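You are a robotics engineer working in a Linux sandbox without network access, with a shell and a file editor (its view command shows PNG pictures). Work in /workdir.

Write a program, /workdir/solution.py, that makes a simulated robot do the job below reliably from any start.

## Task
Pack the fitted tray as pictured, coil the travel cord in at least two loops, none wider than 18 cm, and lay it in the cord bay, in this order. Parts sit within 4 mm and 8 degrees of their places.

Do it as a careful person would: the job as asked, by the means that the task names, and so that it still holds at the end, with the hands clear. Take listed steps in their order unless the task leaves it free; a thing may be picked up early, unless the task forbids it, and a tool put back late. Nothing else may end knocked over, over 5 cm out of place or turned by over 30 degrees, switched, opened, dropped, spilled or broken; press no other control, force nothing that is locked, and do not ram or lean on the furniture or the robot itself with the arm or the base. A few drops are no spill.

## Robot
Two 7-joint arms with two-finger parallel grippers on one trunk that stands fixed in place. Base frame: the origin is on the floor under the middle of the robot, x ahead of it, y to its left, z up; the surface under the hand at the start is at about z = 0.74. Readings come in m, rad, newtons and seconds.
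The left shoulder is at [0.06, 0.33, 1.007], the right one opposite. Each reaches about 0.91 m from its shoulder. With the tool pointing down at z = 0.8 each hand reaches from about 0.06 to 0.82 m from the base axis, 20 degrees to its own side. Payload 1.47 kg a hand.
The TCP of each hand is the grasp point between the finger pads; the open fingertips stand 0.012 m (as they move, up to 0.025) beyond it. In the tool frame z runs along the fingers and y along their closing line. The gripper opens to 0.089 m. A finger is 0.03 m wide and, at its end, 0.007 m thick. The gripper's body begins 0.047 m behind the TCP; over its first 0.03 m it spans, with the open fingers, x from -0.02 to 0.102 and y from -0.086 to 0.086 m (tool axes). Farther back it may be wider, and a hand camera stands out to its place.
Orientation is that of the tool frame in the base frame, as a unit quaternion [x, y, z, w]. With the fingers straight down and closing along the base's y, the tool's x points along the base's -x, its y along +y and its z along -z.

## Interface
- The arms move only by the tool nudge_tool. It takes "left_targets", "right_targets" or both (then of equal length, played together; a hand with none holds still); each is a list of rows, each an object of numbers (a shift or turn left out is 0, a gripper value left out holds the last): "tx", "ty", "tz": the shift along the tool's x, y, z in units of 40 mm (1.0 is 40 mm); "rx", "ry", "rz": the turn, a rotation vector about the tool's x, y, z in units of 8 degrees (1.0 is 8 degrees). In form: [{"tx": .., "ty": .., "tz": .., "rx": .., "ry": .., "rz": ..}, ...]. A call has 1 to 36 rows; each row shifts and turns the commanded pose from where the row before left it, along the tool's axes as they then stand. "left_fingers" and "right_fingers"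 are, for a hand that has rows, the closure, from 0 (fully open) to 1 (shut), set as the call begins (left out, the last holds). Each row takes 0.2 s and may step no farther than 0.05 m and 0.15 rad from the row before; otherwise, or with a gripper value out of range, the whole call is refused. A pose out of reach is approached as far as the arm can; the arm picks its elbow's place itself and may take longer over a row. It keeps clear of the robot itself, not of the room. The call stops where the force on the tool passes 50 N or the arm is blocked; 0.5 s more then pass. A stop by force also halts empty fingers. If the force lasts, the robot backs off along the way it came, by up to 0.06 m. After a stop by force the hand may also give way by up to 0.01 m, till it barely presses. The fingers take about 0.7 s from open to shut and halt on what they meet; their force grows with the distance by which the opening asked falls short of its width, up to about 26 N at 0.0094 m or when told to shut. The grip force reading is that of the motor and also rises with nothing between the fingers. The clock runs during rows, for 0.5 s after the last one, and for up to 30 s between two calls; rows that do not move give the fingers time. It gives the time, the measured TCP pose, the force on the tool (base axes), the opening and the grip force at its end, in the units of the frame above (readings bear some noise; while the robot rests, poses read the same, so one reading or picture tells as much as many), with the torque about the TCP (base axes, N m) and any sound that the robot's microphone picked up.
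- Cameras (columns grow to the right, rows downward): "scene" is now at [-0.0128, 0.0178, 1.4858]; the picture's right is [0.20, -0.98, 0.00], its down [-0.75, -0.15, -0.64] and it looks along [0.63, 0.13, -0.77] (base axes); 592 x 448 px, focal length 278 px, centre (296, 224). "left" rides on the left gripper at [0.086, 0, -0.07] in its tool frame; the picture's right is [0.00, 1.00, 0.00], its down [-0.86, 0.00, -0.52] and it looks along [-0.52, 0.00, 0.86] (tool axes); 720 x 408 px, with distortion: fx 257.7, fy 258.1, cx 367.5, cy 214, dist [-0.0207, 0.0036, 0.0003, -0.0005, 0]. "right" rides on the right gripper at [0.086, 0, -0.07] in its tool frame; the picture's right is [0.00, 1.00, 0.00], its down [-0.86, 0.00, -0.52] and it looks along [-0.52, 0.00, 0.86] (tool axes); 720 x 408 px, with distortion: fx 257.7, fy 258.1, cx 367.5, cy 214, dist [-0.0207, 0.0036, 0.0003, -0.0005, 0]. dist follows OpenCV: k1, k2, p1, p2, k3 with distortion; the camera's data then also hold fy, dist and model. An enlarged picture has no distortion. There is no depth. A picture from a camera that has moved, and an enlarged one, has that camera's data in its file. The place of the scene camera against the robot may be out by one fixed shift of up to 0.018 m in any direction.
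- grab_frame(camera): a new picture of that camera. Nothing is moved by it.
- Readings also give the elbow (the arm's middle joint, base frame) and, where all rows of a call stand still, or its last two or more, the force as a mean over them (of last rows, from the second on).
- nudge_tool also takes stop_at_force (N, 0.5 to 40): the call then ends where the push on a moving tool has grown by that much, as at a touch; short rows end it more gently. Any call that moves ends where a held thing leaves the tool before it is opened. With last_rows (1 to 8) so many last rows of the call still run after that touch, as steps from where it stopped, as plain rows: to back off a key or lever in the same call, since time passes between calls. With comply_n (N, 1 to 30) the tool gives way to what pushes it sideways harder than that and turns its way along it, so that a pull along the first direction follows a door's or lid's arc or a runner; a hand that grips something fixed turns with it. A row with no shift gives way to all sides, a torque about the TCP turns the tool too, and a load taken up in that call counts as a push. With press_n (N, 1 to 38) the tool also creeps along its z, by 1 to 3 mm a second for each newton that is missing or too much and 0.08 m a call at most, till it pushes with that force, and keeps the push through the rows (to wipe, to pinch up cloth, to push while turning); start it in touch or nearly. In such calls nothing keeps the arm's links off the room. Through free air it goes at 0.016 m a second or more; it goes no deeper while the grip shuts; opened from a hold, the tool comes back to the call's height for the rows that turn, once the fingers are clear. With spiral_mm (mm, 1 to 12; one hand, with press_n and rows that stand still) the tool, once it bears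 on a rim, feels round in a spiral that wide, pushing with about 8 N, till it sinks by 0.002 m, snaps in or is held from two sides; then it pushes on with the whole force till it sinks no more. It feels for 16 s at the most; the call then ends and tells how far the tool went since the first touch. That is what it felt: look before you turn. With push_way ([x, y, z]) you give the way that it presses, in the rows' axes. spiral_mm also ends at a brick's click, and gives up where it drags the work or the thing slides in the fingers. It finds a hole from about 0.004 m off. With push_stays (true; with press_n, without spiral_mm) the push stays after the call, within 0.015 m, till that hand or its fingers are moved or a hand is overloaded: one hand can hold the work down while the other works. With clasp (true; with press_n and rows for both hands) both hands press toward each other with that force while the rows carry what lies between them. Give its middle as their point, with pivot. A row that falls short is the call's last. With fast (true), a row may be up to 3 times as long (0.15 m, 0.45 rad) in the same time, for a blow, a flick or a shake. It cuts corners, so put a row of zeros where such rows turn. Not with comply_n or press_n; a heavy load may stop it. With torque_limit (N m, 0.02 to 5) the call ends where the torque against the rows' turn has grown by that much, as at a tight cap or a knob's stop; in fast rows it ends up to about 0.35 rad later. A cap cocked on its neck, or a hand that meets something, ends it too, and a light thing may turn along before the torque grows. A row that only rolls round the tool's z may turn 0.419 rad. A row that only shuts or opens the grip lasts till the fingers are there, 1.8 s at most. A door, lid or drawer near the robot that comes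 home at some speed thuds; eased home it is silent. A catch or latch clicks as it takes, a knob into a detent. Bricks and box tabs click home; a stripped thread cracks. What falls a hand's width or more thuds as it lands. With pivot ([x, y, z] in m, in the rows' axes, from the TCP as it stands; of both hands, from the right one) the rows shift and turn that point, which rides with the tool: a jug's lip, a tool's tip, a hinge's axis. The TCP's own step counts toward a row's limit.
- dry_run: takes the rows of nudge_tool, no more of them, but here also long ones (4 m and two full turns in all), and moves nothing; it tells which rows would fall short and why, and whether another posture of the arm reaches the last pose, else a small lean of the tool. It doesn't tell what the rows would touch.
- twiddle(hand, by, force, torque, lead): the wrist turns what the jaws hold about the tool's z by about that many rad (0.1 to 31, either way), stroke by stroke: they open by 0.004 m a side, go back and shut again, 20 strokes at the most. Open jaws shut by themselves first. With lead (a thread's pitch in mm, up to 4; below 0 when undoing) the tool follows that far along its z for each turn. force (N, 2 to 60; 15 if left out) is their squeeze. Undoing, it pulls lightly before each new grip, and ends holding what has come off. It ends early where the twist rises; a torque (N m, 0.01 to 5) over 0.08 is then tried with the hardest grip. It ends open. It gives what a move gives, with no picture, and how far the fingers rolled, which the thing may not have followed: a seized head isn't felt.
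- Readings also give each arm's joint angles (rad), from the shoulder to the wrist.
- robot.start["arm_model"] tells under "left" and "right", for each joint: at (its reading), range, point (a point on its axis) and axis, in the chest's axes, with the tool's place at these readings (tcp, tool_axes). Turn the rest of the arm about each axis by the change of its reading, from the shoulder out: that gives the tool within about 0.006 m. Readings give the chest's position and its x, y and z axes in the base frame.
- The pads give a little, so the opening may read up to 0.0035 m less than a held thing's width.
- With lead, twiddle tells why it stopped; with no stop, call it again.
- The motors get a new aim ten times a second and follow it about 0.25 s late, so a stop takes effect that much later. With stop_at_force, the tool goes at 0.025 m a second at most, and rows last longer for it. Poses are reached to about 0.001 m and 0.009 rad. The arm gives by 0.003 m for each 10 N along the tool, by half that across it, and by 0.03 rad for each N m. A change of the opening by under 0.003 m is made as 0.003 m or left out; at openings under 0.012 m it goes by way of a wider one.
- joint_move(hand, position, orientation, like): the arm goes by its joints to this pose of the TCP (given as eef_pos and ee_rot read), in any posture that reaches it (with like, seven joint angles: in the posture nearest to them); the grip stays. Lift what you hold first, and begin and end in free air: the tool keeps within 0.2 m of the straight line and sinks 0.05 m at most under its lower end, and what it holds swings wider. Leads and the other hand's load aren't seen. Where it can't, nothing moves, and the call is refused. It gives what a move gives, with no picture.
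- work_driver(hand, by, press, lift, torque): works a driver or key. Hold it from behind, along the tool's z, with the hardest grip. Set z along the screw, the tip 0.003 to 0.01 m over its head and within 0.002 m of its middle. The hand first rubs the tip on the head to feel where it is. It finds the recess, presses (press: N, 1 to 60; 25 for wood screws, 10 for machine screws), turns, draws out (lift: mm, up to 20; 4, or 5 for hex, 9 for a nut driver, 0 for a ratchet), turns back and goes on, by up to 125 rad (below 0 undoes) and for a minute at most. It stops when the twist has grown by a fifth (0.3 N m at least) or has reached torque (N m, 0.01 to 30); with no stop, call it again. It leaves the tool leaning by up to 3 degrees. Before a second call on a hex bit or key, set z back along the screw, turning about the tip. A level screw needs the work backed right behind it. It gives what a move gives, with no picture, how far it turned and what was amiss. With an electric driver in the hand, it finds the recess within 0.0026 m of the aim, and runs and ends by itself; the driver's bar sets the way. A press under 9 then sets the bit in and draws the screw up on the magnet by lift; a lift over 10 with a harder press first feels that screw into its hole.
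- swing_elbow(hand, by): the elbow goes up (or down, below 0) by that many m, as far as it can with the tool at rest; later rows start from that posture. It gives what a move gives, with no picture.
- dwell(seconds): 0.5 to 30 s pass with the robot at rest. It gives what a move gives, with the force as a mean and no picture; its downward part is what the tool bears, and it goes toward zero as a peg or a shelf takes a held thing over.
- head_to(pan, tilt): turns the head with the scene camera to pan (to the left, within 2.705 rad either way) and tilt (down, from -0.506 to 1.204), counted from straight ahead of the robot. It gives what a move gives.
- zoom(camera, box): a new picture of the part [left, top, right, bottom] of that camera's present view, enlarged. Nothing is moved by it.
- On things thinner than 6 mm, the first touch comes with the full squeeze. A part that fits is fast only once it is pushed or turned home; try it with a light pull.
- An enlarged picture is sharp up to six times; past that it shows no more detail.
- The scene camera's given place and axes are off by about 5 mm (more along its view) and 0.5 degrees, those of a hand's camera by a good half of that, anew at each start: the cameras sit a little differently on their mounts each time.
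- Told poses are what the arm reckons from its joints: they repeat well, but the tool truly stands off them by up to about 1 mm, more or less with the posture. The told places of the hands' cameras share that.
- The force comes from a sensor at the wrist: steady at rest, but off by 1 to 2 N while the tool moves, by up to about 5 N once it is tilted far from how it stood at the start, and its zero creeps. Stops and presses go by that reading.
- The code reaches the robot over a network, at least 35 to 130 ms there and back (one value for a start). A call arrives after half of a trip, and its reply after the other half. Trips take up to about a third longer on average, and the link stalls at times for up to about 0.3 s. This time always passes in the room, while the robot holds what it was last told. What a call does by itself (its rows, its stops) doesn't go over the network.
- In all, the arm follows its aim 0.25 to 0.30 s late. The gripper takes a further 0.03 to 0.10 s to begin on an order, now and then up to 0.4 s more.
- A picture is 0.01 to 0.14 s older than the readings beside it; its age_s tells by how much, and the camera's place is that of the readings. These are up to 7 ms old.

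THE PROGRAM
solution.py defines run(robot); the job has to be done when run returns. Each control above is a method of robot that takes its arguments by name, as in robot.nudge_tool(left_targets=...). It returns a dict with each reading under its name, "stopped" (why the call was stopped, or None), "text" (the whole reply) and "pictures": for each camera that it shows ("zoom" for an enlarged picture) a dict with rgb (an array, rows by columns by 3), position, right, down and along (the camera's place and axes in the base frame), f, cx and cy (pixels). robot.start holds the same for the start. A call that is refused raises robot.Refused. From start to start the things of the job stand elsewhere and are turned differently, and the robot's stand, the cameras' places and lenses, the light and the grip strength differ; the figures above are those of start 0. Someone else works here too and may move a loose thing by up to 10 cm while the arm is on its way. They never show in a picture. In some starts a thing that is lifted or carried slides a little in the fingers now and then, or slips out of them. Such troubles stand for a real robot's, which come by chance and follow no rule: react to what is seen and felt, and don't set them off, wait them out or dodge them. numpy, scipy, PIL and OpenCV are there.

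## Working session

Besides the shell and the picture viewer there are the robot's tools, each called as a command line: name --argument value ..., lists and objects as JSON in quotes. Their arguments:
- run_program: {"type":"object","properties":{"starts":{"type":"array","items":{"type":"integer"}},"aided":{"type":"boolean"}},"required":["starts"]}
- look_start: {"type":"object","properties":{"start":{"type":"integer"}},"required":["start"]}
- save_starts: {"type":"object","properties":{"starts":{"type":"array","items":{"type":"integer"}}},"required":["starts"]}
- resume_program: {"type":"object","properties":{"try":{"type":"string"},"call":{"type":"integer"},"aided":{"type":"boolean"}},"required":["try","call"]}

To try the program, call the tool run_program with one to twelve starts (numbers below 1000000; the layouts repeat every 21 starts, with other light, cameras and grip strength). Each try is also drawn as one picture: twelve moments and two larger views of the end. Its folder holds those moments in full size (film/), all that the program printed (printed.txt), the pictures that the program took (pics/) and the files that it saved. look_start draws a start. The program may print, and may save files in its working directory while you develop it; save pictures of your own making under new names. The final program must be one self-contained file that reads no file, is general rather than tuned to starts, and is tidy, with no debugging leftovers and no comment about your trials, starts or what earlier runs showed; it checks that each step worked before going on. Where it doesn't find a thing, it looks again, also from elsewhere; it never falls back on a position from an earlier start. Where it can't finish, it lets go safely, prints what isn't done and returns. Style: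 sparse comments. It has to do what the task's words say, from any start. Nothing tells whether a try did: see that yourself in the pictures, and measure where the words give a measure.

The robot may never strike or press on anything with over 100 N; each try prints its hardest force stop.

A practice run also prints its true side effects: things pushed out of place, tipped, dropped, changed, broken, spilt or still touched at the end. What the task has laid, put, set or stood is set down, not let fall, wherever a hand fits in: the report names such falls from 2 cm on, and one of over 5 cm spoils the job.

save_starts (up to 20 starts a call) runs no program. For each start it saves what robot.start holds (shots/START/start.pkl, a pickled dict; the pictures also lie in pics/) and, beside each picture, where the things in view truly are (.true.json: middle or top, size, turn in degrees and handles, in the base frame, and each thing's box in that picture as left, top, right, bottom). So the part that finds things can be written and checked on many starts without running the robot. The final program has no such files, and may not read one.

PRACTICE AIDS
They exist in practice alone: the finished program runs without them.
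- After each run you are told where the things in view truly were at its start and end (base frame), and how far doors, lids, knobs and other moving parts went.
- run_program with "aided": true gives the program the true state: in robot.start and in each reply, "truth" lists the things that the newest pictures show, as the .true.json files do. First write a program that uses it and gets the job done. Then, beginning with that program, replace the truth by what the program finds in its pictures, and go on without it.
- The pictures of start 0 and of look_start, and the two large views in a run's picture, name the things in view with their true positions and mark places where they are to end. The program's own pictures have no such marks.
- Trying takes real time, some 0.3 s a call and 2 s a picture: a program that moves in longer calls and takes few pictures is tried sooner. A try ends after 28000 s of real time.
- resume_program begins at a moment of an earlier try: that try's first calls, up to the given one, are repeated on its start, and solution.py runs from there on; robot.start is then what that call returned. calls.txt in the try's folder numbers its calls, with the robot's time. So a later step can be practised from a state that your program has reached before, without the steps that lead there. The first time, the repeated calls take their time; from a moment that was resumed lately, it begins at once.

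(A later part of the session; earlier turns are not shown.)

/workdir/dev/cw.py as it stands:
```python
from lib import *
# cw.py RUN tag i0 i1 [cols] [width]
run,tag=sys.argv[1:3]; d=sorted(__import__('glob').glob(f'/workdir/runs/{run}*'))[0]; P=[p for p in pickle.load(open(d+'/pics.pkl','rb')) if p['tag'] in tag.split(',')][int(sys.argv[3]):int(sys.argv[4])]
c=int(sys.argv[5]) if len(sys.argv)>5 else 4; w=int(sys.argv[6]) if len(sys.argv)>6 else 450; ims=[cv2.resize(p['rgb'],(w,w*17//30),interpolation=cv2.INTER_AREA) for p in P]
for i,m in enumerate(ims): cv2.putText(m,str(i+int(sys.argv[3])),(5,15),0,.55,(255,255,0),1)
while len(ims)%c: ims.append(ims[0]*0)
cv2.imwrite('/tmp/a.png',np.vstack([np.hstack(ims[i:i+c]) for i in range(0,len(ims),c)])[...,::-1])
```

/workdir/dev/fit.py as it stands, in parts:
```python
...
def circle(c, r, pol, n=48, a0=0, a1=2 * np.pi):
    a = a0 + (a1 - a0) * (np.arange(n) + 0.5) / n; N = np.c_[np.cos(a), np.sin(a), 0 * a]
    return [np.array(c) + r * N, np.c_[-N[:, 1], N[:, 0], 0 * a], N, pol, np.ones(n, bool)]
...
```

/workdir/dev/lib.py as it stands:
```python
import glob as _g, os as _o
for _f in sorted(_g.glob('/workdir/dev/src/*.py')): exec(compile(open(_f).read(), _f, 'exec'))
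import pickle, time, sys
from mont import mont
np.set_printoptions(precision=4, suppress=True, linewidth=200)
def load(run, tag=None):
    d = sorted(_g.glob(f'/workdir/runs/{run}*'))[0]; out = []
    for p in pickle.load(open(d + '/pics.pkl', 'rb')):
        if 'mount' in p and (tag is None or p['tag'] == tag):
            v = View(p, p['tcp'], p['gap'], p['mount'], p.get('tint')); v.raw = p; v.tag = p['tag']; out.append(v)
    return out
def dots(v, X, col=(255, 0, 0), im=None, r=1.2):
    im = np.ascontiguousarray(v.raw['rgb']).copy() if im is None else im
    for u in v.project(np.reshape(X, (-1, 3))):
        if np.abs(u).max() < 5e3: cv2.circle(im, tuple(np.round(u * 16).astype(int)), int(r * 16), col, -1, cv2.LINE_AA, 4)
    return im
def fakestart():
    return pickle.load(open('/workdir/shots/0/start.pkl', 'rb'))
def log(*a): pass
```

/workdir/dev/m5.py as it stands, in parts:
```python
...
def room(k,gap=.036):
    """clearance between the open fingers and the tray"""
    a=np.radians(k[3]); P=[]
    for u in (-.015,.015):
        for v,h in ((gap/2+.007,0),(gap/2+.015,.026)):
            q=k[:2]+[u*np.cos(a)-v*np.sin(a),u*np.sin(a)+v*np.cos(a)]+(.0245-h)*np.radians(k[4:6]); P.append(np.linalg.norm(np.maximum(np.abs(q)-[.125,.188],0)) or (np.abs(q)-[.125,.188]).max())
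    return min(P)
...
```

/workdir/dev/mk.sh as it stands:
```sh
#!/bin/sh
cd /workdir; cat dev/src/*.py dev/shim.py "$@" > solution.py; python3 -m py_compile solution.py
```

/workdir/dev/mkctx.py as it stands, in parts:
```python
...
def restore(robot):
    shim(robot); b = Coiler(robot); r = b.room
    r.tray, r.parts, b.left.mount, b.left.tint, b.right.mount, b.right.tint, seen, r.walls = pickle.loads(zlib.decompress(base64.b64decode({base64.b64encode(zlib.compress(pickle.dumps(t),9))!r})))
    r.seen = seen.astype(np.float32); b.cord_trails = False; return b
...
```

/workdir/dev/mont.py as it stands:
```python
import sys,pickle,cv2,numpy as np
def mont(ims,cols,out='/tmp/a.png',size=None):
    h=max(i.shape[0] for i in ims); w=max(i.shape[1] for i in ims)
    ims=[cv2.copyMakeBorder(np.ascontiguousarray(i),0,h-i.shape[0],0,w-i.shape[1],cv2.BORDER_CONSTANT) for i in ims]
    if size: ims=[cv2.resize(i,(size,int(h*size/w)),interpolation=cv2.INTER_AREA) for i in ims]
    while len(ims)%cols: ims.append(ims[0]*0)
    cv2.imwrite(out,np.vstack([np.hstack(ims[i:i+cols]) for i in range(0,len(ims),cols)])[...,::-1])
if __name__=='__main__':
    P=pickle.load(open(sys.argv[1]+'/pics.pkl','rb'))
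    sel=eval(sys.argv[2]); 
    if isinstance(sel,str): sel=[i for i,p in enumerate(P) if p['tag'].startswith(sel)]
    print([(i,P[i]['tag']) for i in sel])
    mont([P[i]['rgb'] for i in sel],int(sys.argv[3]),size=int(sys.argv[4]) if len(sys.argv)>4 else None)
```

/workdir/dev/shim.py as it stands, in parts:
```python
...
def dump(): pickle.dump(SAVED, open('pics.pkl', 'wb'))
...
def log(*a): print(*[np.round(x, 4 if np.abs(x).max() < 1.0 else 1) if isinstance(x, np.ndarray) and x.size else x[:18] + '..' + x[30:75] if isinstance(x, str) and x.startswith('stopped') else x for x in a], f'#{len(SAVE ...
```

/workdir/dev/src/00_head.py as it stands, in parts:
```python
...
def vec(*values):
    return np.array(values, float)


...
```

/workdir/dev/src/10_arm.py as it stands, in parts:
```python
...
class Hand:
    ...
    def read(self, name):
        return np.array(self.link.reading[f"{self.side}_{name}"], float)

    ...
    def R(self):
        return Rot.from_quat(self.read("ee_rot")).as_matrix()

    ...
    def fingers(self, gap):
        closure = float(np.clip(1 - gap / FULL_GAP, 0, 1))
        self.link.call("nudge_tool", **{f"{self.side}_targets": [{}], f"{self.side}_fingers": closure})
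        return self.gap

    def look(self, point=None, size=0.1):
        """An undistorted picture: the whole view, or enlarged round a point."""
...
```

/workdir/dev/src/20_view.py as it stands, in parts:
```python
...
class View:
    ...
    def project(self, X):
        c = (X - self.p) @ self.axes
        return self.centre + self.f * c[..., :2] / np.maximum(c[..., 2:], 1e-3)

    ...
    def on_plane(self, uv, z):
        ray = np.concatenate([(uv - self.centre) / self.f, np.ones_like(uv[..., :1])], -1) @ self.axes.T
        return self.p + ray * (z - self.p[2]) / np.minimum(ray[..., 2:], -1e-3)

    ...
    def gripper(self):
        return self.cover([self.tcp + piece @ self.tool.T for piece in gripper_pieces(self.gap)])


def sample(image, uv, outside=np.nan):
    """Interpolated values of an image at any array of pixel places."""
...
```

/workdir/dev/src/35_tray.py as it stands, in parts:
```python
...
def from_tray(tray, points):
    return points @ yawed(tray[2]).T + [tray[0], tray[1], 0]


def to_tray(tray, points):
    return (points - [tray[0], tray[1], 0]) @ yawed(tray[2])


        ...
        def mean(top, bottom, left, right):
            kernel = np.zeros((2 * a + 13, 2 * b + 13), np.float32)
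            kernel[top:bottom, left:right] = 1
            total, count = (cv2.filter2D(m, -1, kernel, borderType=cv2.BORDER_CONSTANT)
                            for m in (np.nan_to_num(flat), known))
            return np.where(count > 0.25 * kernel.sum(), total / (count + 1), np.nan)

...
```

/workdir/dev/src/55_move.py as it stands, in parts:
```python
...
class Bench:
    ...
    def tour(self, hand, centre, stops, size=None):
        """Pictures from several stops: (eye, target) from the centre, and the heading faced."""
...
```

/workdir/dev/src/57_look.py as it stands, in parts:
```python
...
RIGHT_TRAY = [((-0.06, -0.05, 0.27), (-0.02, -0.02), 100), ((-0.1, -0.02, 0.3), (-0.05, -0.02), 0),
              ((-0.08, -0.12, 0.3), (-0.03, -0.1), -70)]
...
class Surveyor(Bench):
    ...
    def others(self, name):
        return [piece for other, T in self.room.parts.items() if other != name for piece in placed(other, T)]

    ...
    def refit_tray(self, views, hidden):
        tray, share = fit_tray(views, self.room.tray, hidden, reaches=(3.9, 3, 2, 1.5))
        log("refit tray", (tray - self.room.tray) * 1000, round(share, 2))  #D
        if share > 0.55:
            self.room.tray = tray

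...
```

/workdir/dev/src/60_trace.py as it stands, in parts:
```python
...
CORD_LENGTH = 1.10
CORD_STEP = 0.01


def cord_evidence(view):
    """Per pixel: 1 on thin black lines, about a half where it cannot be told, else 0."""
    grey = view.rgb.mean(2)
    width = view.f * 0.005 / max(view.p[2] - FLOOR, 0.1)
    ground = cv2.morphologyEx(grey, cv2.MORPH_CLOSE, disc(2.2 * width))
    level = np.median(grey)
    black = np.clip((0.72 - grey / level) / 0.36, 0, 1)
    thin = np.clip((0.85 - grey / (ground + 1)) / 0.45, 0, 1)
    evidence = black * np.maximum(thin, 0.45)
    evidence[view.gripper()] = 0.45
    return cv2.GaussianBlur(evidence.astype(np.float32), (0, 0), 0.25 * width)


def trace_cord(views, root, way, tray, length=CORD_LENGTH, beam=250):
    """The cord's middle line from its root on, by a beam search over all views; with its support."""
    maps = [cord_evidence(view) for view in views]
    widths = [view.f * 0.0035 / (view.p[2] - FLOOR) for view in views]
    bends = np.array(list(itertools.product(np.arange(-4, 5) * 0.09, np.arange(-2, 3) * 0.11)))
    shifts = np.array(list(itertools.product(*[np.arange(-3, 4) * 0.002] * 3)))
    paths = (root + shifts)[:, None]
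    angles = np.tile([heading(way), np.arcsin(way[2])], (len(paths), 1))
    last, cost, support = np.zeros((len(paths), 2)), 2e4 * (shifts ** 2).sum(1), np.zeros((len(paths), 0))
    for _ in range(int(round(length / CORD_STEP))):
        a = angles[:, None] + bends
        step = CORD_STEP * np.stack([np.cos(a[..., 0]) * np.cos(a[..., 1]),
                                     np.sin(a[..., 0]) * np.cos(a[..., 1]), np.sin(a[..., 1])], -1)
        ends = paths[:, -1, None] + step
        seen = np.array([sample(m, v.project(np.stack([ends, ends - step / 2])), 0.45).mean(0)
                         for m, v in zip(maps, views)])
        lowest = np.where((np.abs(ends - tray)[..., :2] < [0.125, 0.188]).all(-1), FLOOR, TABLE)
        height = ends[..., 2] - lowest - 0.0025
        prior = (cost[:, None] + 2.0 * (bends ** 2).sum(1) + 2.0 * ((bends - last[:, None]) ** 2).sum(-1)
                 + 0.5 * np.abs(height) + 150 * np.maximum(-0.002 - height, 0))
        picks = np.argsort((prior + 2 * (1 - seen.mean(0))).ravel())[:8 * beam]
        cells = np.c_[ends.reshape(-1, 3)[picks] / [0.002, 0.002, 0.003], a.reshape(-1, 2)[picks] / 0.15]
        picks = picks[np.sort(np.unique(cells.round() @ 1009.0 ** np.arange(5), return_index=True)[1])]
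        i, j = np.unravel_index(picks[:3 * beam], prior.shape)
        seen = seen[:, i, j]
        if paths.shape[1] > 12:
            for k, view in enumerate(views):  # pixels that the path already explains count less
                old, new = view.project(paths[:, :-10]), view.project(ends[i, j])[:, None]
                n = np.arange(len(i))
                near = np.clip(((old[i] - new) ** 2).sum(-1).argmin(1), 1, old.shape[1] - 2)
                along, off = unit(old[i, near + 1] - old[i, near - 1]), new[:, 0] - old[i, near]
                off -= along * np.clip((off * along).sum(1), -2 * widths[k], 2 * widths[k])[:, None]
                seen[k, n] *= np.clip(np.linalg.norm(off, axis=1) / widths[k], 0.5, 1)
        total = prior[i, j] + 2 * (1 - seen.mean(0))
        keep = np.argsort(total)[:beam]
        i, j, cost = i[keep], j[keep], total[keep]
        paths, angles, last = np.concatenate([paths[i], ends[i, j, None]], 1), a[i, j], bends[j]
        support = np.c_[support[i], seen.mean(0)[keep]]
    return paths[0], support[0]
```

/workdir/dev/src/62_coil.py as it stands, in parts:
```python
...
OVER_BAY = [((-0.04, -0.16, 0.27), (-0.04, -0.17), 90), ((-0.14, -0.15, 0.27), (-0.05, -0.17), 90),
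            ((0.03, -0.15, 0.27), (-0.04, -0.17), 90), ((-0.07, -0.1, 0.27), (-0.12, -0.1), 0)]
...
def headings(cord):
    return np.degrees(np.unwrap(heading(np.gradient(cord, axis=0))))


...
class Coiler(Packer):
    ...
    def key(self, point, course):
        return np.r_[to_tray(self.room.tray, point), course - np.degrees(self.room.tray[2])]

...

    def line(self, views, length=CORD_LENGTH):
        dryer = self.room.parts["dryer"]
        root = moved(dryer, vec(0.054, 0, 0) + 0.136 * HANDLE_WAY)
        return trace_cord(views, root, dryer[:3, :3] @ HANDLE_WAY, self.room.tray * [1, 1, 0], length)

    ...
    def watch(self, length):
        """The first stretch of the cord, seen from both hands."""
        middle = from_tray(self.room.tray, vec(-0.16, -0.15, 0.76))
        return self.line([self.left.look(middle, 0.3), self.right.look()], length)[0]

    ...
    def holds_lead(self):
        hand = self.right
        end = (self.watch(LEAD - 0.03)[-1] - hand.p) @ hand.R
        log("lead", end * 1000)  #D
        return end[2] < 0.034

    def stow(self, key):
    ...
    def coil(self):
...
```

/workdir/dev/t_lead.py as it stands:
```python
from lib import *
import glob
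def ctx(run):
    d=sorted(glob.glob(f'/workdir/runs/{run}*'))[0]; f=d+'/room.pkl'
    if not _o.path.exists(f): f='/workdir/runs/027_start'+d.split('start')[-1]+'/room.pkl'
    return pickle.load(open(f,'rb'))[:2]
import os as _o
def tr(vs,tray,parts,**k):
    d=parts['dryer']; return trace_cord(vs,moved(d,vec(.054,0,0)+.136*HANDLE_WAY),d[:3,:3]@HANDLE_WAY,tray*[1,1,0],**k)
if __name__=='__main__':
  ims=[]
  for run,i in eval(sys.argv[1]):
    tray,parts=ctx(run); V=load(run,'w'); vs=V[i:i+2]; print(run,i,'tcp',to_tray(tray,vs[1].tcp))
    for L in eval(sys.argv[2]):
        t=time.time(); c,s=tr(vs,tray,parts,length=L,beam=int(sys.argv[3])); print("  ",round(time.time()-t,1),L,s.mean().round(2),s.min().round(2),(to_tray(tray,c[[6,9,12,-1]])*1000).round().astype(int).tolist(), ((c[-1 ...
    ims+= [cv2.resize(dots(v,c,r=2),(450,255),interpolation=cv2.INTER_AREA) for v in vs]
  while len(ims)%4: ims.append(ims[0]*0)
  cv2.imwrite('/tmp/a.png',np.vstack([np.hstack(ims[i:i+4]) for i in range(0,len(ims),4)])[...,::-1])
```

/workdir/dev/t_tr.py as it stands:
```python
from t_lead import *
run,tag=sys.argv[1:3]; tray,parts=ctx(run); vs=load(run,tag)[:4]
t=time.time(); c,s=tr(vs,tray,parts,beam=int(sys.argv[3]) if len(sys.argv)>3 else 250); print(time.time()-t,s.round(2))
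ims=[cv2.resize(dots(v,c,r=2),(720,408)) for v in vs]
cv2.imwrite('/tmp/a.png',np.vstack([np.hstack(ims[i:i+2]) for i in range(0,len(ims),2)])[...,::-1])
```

View /tmp/a.png

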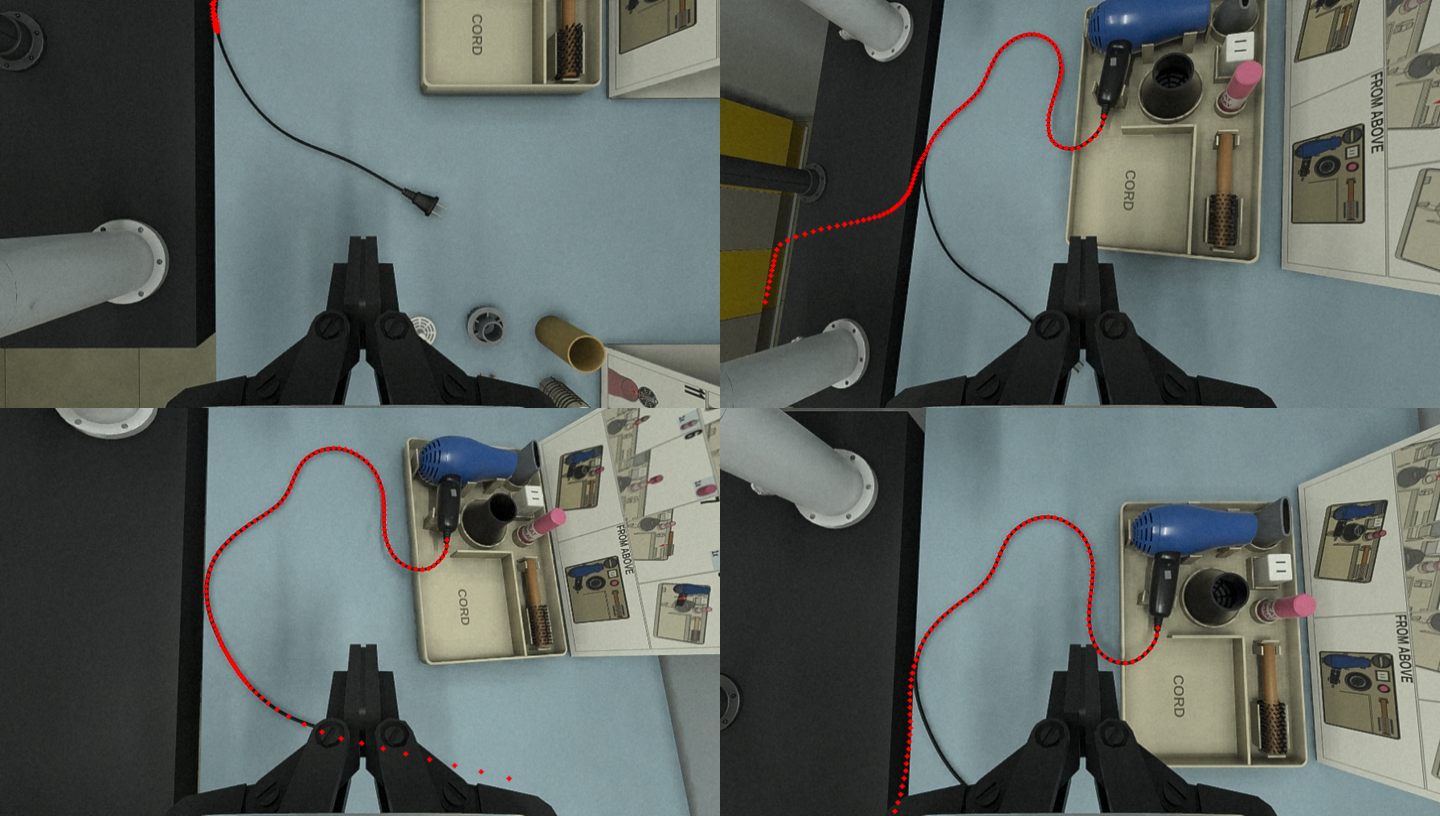

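```bash
cd /workdir && python3 - <<'EOF'
p='dev/src/60_trace.py'; s=open(p).read()
s=s.replace("def trace_cord(views, root, way, tray, length=CORD_LENGTH, beam=250):","def trace_cord(views, root, way, tray, length=CORD_LENGTH, beam=250, ceiling=0.79):")
s=s.replace("+ 0.5 * np.abs(height) + 150 * np.maximum(-0.002 - height, 0))","+ 0.5 * np.abs(height) + 150 * np.maximum(-0.002 - height, 0) + 15 * np.maximum(ends[..., 2] - ceiling, 0))")
open(p,'w').write(s)
p='dev/src/62_coil.py'; s=open(p).read()
s=s.replace("def line(self, views, length=CORD_LENGTH):","def line(self, views, *limits):").replace("self.room.tray * [1, 1, 0], length)","self.room.tray * [1, 1, 0], *limits)")
s=s.replace("self.right.look()], length)[0]","self.right.look()], length, 2500, 0.81)[0]")
open(p,'w').write(s)
EOF
python3 dev/t_tr.py 048_start10 a | head -8; python3 dev/mkctx.py 048_start8;  python3 dev/mkctx.py 048_start11; python3 dev/mkctx.py 048_start10
cat > dev/e_s.py <<'EOF'
def run(robot):
    b = restore(robot); R, L = b.right, b.left
    try:
        TAG[0] = 'w'; k = vec(*b.key(R.p, 200), 15); log(b.holds_lead())
        b.stow(k)
        TAG[0] = 'z'; R.fingers(0); b.tour(R, b.room.tray, OVER_BAY, .4)
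    except Trouble as t: print('gave up', t)
    finally: dump()
EOF
sh dev/mk.sh dev/ctx_048_start8.py dev/e_s.py
```

```text
1.3169291019439697 [0.79 0.62 0.67 0.65 0.66 0.67 0.71 0.68 0.63 0.56 0.56 0.58 0.58 0.63 0.66 0.67 0.67 0.67 0.67 0.69 0.68 0.71 0.71 0.72 0.73 0.72 0.7  0.68 0.68 0.68 0.7  0.7  0.7  0.71 0.7  0.72 0.71 0.73 0.72
 0.71 0.73 0.69 0.69 0.7  0.71 0.7  0.69 0.69 0.7  0.68 0.71 0.71 0.69 0.68 0.69 0.69 0.68 0.69 0.72 0.7  0.72 0.72 0.71 0.71 0.72 0.71 0.67 0.64 0.68 0.72 0.74 0.76 0.74 0.74 0.72 0.7  0.69 0.68
 0.66 0.61 0.52 0.47 0.44 0.47 0.55 0.56 0.56 0.56 0.56 0.55 0.56 0.55 0.59 0.67 0.66 0.66 0.64 0.64 0.62 0.63 0.63 0.64 0.65 0.65 0.66 0.66 0.66 0.67 0.54 0.53]
```

resume_program --try "048_start8" --call 435 --aided true

```text
start 8: the program ran to its end; ended at 765 s after 26 calls; force stops 0; side effects: none; picture: runs/049_start8/film.png
truly, at the start (base frame, m): blue travel dryer middle [0.731, 0.403, 0.761], turned -92.0 degrees; diffuser bowl middle [0.659, -0.245, 0.768], turned 88.0 degrees; styling nozzle middle [0.829, -0.227, 0.767], turned 167.0 degrees; plug adapter middle [0.547, -0.178, 0.76], turned -80.0 degrees; heat spray middle [0.556, -0.372, 0.775], turned -35.0 degrees; round brush middle [0.759, -0.255, 0.755], turned -90.0 degrees; heat spray cap middle [0.727, -0.39, 0.752], turned 15.0 degrees; travel cord middle [0.511, 0.208, 0.743]; cord bay top [0.586, -0.038, 0.745], turned -90.0 degrees; travel dryer plug middle [0.465, -0.273, 0.748], turned -180.0 degrees; motor carrier middle [0.6, -0.48, 0.752], turned -90.0 degrees; lint filter middle [0.5, -0.49, 0.749], turned -90.0 degrees; mica sleeve middle [0.7, -0.49, 0.771], turned -90.0 degrees; filter cap middle [0.5, -0.58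, 0.752], turned -90.0 degrees; fan rotor middle [0.6, -0.58, 0.753], turned -90.0 degrees; heater coil middle [0.7, -0.58, 0.769], turned -90.0 degrees
truly, at the end (base frame, m): blue travel dryer middle [0.596, 0.142, 0.781], turned -89.0 degrees; diffuser bowl middle [0.634, 0.104, 0.773], turned 88.0 degrees; styling nozzle middle [0.715, 0.206, 0.772], turned -90.0 degrees; plug adapter middle [0.715, 0.14, 0.765], turned -90.0 degrees; heat spray middle [0.716, 0.084, 0.78], turned -51.0 degrees; round brush middle [0.71, -0.041, 0.76], turned -90.0 degrees; heat spray cap middle [0.716, 0.084, 0.807], turned 76.0 degrees; travel cord middle [0.403, -0.068, 0.75]; cord bay top [0.586, -0.043, 0.745], turned -90.0 degrees; travel dryer plug middle [0.405, -0.02, 0.752], turned 61.0 degrees; fitted tray middle [0.625, 0.055, 0.762], turned -90.0 degrees; packing leaflet middle [0.869, 0.079, 0.873], turned -90.0 degrees
```

```bash
cd /workdir; cat runs/049_start8/log.txt | cut -c1-200; python3 dev/cw.py 049 w,z 0 12 4 450
```

```text
lead [ 18.1 -49.1  38.4] #2
False #2
stroke None [ -0.1  -0.2   0.8 285. ] [-0.6386  0.9062 -0.1658] 0.3 [ 0.   0.2  0.4  2.2 -0.3  0.5 -1.2] 0.0 #2
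stroke None [ -0.1  -0.1   0.9 340. ] [ 0.6637 -0.4772 -0.8   ] 0.1 [-0.   0.4  0.6  1.8 -0.3  0.9 -2.1] 0.0 #4
stroke None [ -0.1  -0.2   0.8 348. ] [-0.9  0.   1. ] 0.3 [-0.1  0.6  0.5  2.  -0.4  0.7 -2.2] 0.0 #6
```

View /tmp/a.png

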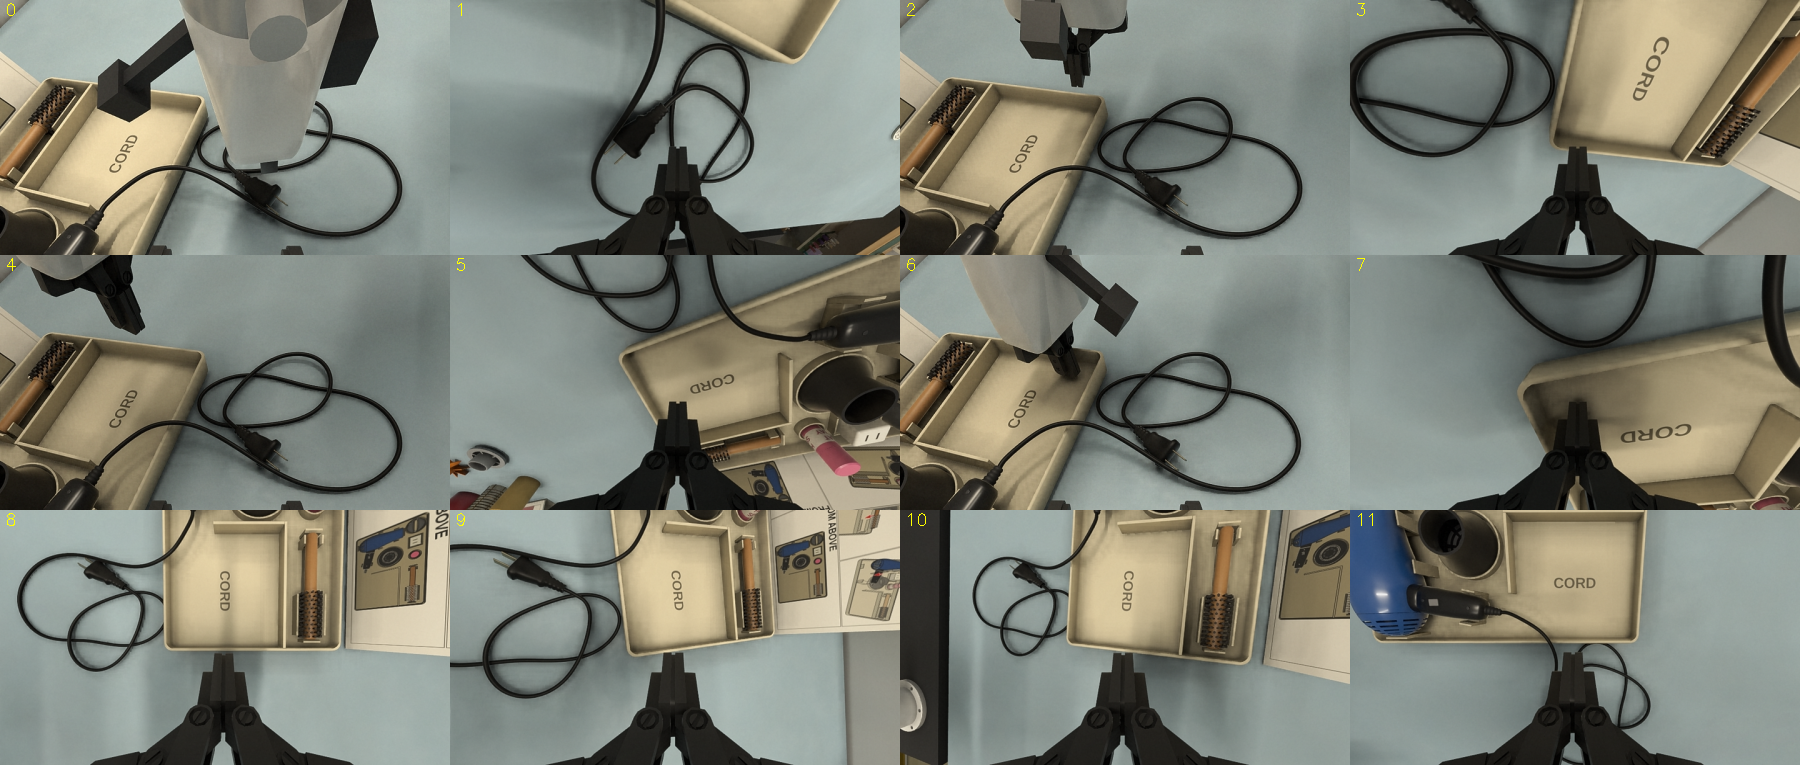

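```bash
cd /workdir
cat > dev/e_c1.py <<'EOF'
def run(robot):
    b = restore(robot); R, L = b.right, b.left
    try:
        b.refit_tray(b.tour(R, b.room.tray, RIGHT_TRAY), b.others(None))
        b.coil()
    except Trouble as t: print('gave up', t)
    finally: dump()
EOF
sh dev/mk.sh dev/ctx_027_start3.py dev/e_c1.py; ls dev/ctx*
```

```text
dev/ctx018.py
dev/ctx_027_start2.py
dev/ctx_027_start3.py
dev/ctx_027_start5.py
dev/ctx_027_start7.py
dev/ctx_048_start10.py
dev/ctx_048_start11.py
dev/ctx_048_start8.py
```

resume_program --try "027_start3" --call 314 --aided true

```text
refused: call: 1 to 313 in that try
```

resume_program --try "027_start3" --call 313 --aided true

```text
start 3: the program ran to its end; ended at 812 s after 159 calls; force stops 0; side effects: none; picture: runs/050_start3/film.png
truly, at the start (base frame, m): blue travel dryer middle [0.781, 0.403, 0.761], turned -92.0 degrees; diffuser bowl middle [0.731, -0.362, 0.768], turned 95.0 degrees; styling nozzle middle [0.595, -0.205, 0.767], turned -115.0 degrees; plug adapter middle [0.934, -0.312, 0.76], turned 179.0 degrees; heat spray middle [0.594, -0.291, 0.775], turned -167.0 degrees; round brush middle [0.814, -0.281, 0.755], turned -91.0 degrees; heat spray cap middle [0.565, -0.367, 0.752], turned 139.0 degrees; travel cord middle [0.561, 0.208, 0.743]; cord bay top [0.636, -0.038, 0.745], turned -90.0 degrees; fitted tray middle [0.675, 0.06, 0.762], turned -90.0 degrees; filter cap middle [0.55, -0.58, 0.752], turned -90.0 degrees; lint filter middle [0.55, -0.49, 0.749], turned -90.0 degrees
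truly, at the end (base frame, m): blue travel dryer middle [0.647, 0.144, 0.781], turned -87.0 degrees; diffuser bowl middle [0.686, 0.105, 0.773], turned 126.0 degrees; styling nozzle middle [0.764, 0.209, 0.772], turned -89.0 degrees; plug adapter middle [0.766, 0.144, 0.765], turned -89.0 degrees; heat spray middle [0.767, 0.086, 0.78], turned -107.0 degrees; round brush middle [0.764, -0.037, 0.76], turned -89.0 degrees; heat spray cap middle [0.767, 0.085, 0.809], turned 139.0 degrees; travel cord middle [0.63, -0.042, 0.769]; cord bay top [0.638, -0.041, 0.745], turned -89.0 degrees; travel dryer plug middle [0.657, -0.11, 0.756], turned -94.0 degrees; fitted tray middle [0.676, 0.057, 0.762], turned -89.0 degrees; packing leaflet middle [0.929, 0.062, 0.873], turned -86.0 degrees
```

```bash
cd /workdir; cat runs/050_start3/log.txt | cut -c1-200; python3 dev/cw.py 050 w,z 0 20 4 450
```

```text
refit tray [ 0.6  0.8 -1.7] 0.76 #3
trace 0.6 0.48 end [-0.172  -0.3302  0.7406] -23.0 plug [-0.1411 -0.3458  0.749 ] -26.0 0.32 #7
plug [ 0.7719 -0.3347  0.    ] 0.75 #8
stroke None [ 0.1 -0.4  0.8 40. ] [0.1294 0.425  0.7   ] 0.1 [-0.1  0.9  0.1  1.2 -0.1  1.  -0.7] 0.0264 #8
plug [ 0.0655 -0.3955  0.749 ] 16.0 0.51 #10
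plug [-0.1058  0.2153  0.    ] 0.87 #11
stroke None [ -0.3  -0.2   0.8 244. ] [-0.7  0.5 -1.4] 0.4 [-0.7 -0.1  1.3  2.8  0.3  0.4 -0.8] 0.026 #11
trace 0.6 0.47 end [-0.3127 -0.1774  0.7461] 235.0 plug [-0.3356 -0.2092  0.749 ] -126.0 0.72 [0.6169] [0.0459] [ 0.4012 -0.0937  0.7434] [-120.2] [81.5] #15
touch 0.7402 #15
pinch 0.0048 28.2 #15
stroke None [ -0.2  -0.3   0.9 -85. ] [ 0.8  0.  -1.3] 0.5 [-0.2  0.5  0.6  1.7  2.8 -1.   1.9] 0.0044 #15
stroke None [ -0.2  -0.1   0.8 185. ] [-1.7  0.3 -0.2] 0.2 [ 0.1  0.3  0.5  2.3 -0.2  0.6  0.7] 0.0044 #15
lower [-227.9 -100.1  785.   184.5] [[54, -10, 26], [26, -4, 35], [0, 6, 47]] #17
stroke None [ -0.2  -0.1   0.8 184.5] [ 0.6 -1.4  0.1] 0.4 [ 0.2  0.4  0.5  2.2 -0.3  0.6  0.7] 0.0044 #17
lower [-231.3  -83.4  777.   184.5] [[27, 3, 27], [-3, 0, 24], [-32, 1, 21]] #19
stroke None [ -0.2  -0.1   0.8 184.5] [ 0.7205  0.2984 -0.5   ] 0.5 [ 0.2  0.4  0.4  2.2 -0.3  0.6  0.8] 0.0044 #19
touch 0.7403 #21
pinch 0.0068 17.8 #21
pinch 0.0064 21.8 #21
stroke None [ -0.2  -0.1   0.8 200. ] [-0.1035  0.2768  0.4496] 0.2 [ 0.3  0.4  0.4  2.  -0.6  0.9  0.7] 0.0064 #21
lead [24.6  7.8 49.2] #23
lower [-226.8  -98.8  785.   184.5] [[19, 4, 45], [-10, -1, 51], [-40, -1, 51]] #25
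stroke None [ -0.2  -0.1   0.8 184.5] [-0.1 -0.2 -1.1] 0.3 [ 0.2  0.4  0.5  2.2 -0.3  0.6  0.8] 0.006 #25
lower [-215.9  -99.1  777.   184.5] [[38, 17, 29], [11, 19, 41], [-18, 27, 45]] #27
stroke None [ -0.2  -0.1   0.8 184.5] [-0.3628  0.8392  0.5   ] 0.4 [ 0.2  0.4  0.5  2.1 -0.3  0.6  0.8] 0.006 #27
touch 0.7401 #29
pinch 0.0044 27.4 #29
stroke None [ -0.2  -0.1   0.8 200. ] [ 1.  -0.6 -0.5] 0.4 [ 0.3  0.4  0.4  2.  -0.5  0.9  0.7] 0.0044 #29
lead [28.6  0.5 15. ] #31
stroke None [ -0.1  -0.2   0.8 285. ] [-0.5018  0.8868  0.6342] 0.2 [-0.2  0.4  0.6  2.  -0.5  0.6 -1.1] 0.0044 #31
stroke None [ -0.1  -0.1   0.9 340. ] [ 0.1007  0.426  -0.2   ] 0.5 [-0.2  0.7  0.8  1.6 -0.5  1.1 -2. ] 0.0044 #33
stroke None [ -0.1  -0.2   0.8 348. ] [0.1334 0.3248 0.4   ] 0.3 [-0.2  0.8  0.7  1.7 -0.6  0.9 -2.1] 0.0044 #35
```

View /tmp/a.png

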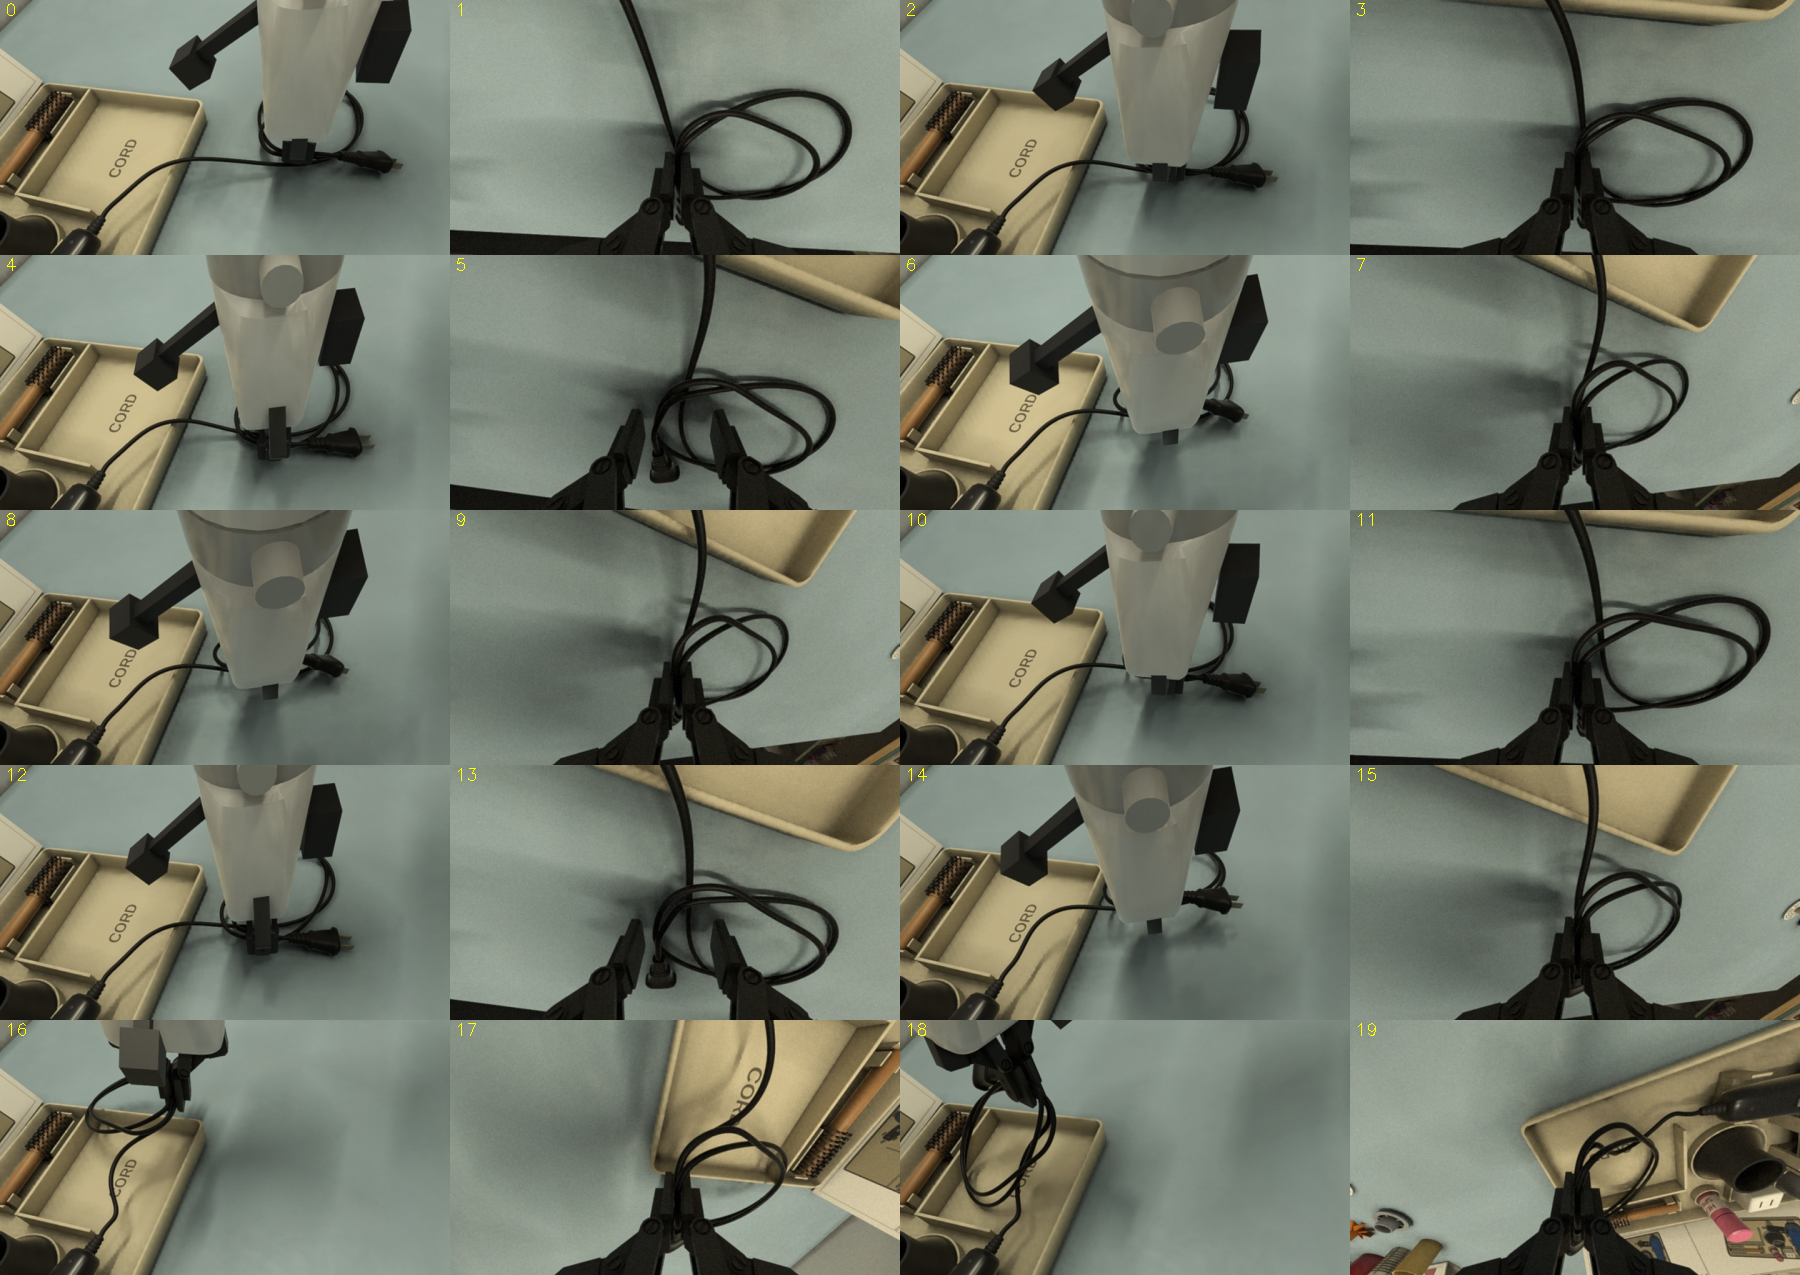

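```bash
cd /workdir; python3 dev/cw.py 050 w,z 20 26 3 600; tail -3 runs/050_start3/calls.txt; ls -la --time-style=full-iso runs/050_start3 | head
```

```text
470 808.3 s zoom
471 811.8 s joint_move
472 811.9 s zoom
total 36872
drwxr-xr-x  4 agent agent     4096 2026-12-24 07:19:20.649155429 +0000 .
drwxr-xr-x 70 agent agent     4096 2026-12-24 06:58:48.097110381 +0000 ..
-rw-r--r--  1 agent agent     9912 1970-01-01 00:00:00.000000000 +0000 calls.txt
drwxr-xr-x  2 agent agent     4096 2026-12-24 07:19:20.633155429 +0000 film
-rw-r--r--  1 agent agent  1202646 1970-01-01 00:00:00.000000000 +0000 film.png
-rw-r--r--  1 agent agent     2376 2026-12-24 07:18:10.401326277 +0000 log.txt
drwxr-xr-x  2 agent agent     4096 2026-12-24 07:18:50.531572085 +0000 pics
-rw-r--r--  1 agent agent 36419739 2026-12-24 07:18:50.557154330 +0000 pics.pkl
-rw-r--r--  1 agent agent        0 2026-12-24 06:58:48.625070304 +0000 printed.txt
```

View /tmp/a.png

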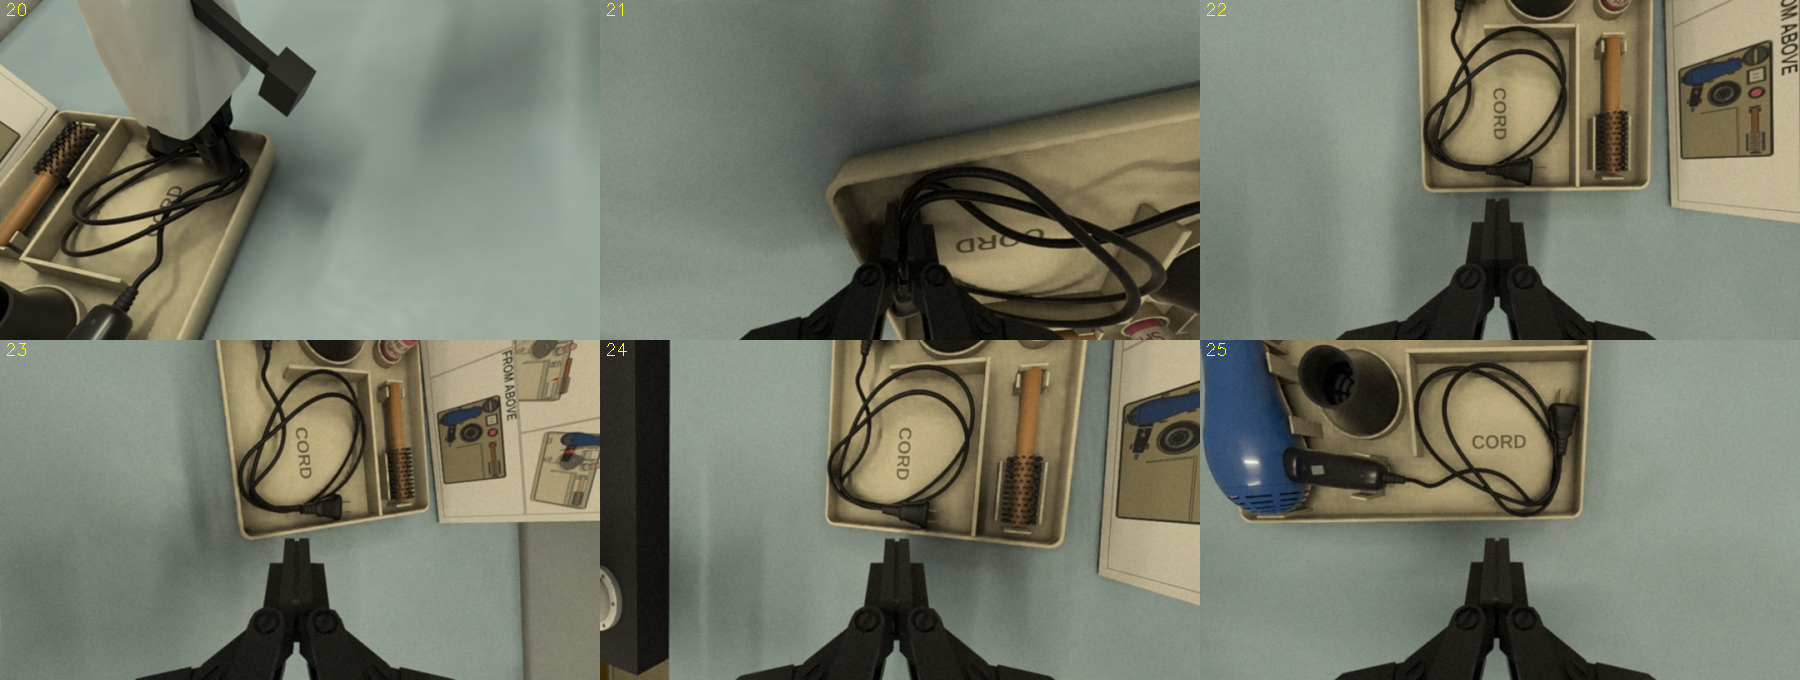

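```bash
cd /workdir
python3 - <<'EOF'
p='/workdir/dev/src/60_trace.py'; s=open(p).read()
s=s.replace("evidence[view.gripper()] = 0.45","evidence[view.gripper()] = UNSEEN").replace("step / 2])), 0.45)","step / 2])), UNSEEN)")
s=s.replace("np.maximum(thin, 0.45)","np.maximum(thin, UNSEEN)")
s=s.replace("CORD_STEP = 0.01\n","CORD_STEP = 0.01\nUNSEEN = 0.45\nXB = 2.0; XE = 0.5; XN = 4\n")
s=s.replace("2.0 * (bends ** 2).sum(1) + 2.0 * ((bends","XB * (bends ** 2).sum(1) + XB * ((bends").replace("/ widths[k], 0.5, 1)","/ widths[k], XE, 1)").replace("np.arange(-4, 5) * 0.09","np.arange(-XN, XN + 1) * 0.09")
open(p,'w').write(s)
EOF
cat > dev/t_coil.py <<'EOF'
import lib
from t_lead import *
def tile(v,c,tray,box=(-.3,.1,-.3,.06),S=900,z=.755):
    x0,x1,y0,y1=box; X,Y=np.meshgrid(np.arange(x1,x0,-1/S),np.arange(y1,y0,-1/S),indexing='ij')
    im=sample(np.asarray(v.raw['rgb'],np.float32),v.project(from_tray(tray,np.stack([X,Y,0*X+z],-1))),0); im=(255*(im/255)**.7).astype(np.uint8)
    P=to_tray(tray,v.on_plane(v.project(c),z))
    for i,p in enumerate(P): cv2.circle(im,(int((y1-p[1])*S),int((x1-p[0])*S)),2,cv2.applyColorMap(np.uint8([[i*255//len(P)]]),cv2.COLORMAP_JET)[0,0].tolist(),-1)
    return im
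def show(ims,n=5):
    while len(ims)%n and len(ims)>n: ims.append(ims[0]*0)
    cv2.imwrite('/tmp/a.png',np.vstack([np.hstack(ims[i:i+n]) for i in range(0,len(ims),n)])[...,::-1])
if __name__=='__main__':
    ims=[]; D=[(run,ctx(run),load(run,'z')[:4]) for run in sys.argv[1].split(',')]
    for par in eval(sys.argv[2]):
      lib.UNSEEN,lib.XB,lib.XE,lib.XN,beam=par; print(par)
      for run,(tray,parts),vs in D:
        t=time.time(); c,s=tr(vs,tray,parts,beam=beam); H=headings(c)
        print('  ',run,round(time.time()-t,1),'s',s.mean().round(2),s.min().round(2),'turns',((H[-1]-H[0])/360).round(2),'z',c[:,2].mean().round(3),c[20:,2].max().round(3),to_tray(tray,c[-1]).round(3)); ims.append(tile(vs[0],c,tray))
    show(ims)
EOF
python3 dev/t_coil.py 047,037,050,049,043 "[(.45,2,.5,4,250),(.3,1,.7,6,400),(.3,.6,.6,6,1000)]"
```

```text
Traceback (most recent call last):
  File "/workdir/dev/t_coil.py", line 13, in <module>
    ims=[]; D=[(run,ctx(run),load(run,'z')[:4]) for run in sys.argv[1].split(',')]
                    ~~~^^^^^
  File "/workdir/dev/t_lead.py", line 6, in ctx
    return pickle.load(open(f,'rb'))[:2]
                       ~~~~^^^^^^^^
FileNotFoundError: [Errno 2] No such file or directory: '/workdir/runs/027_start8/room.pkl'
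```

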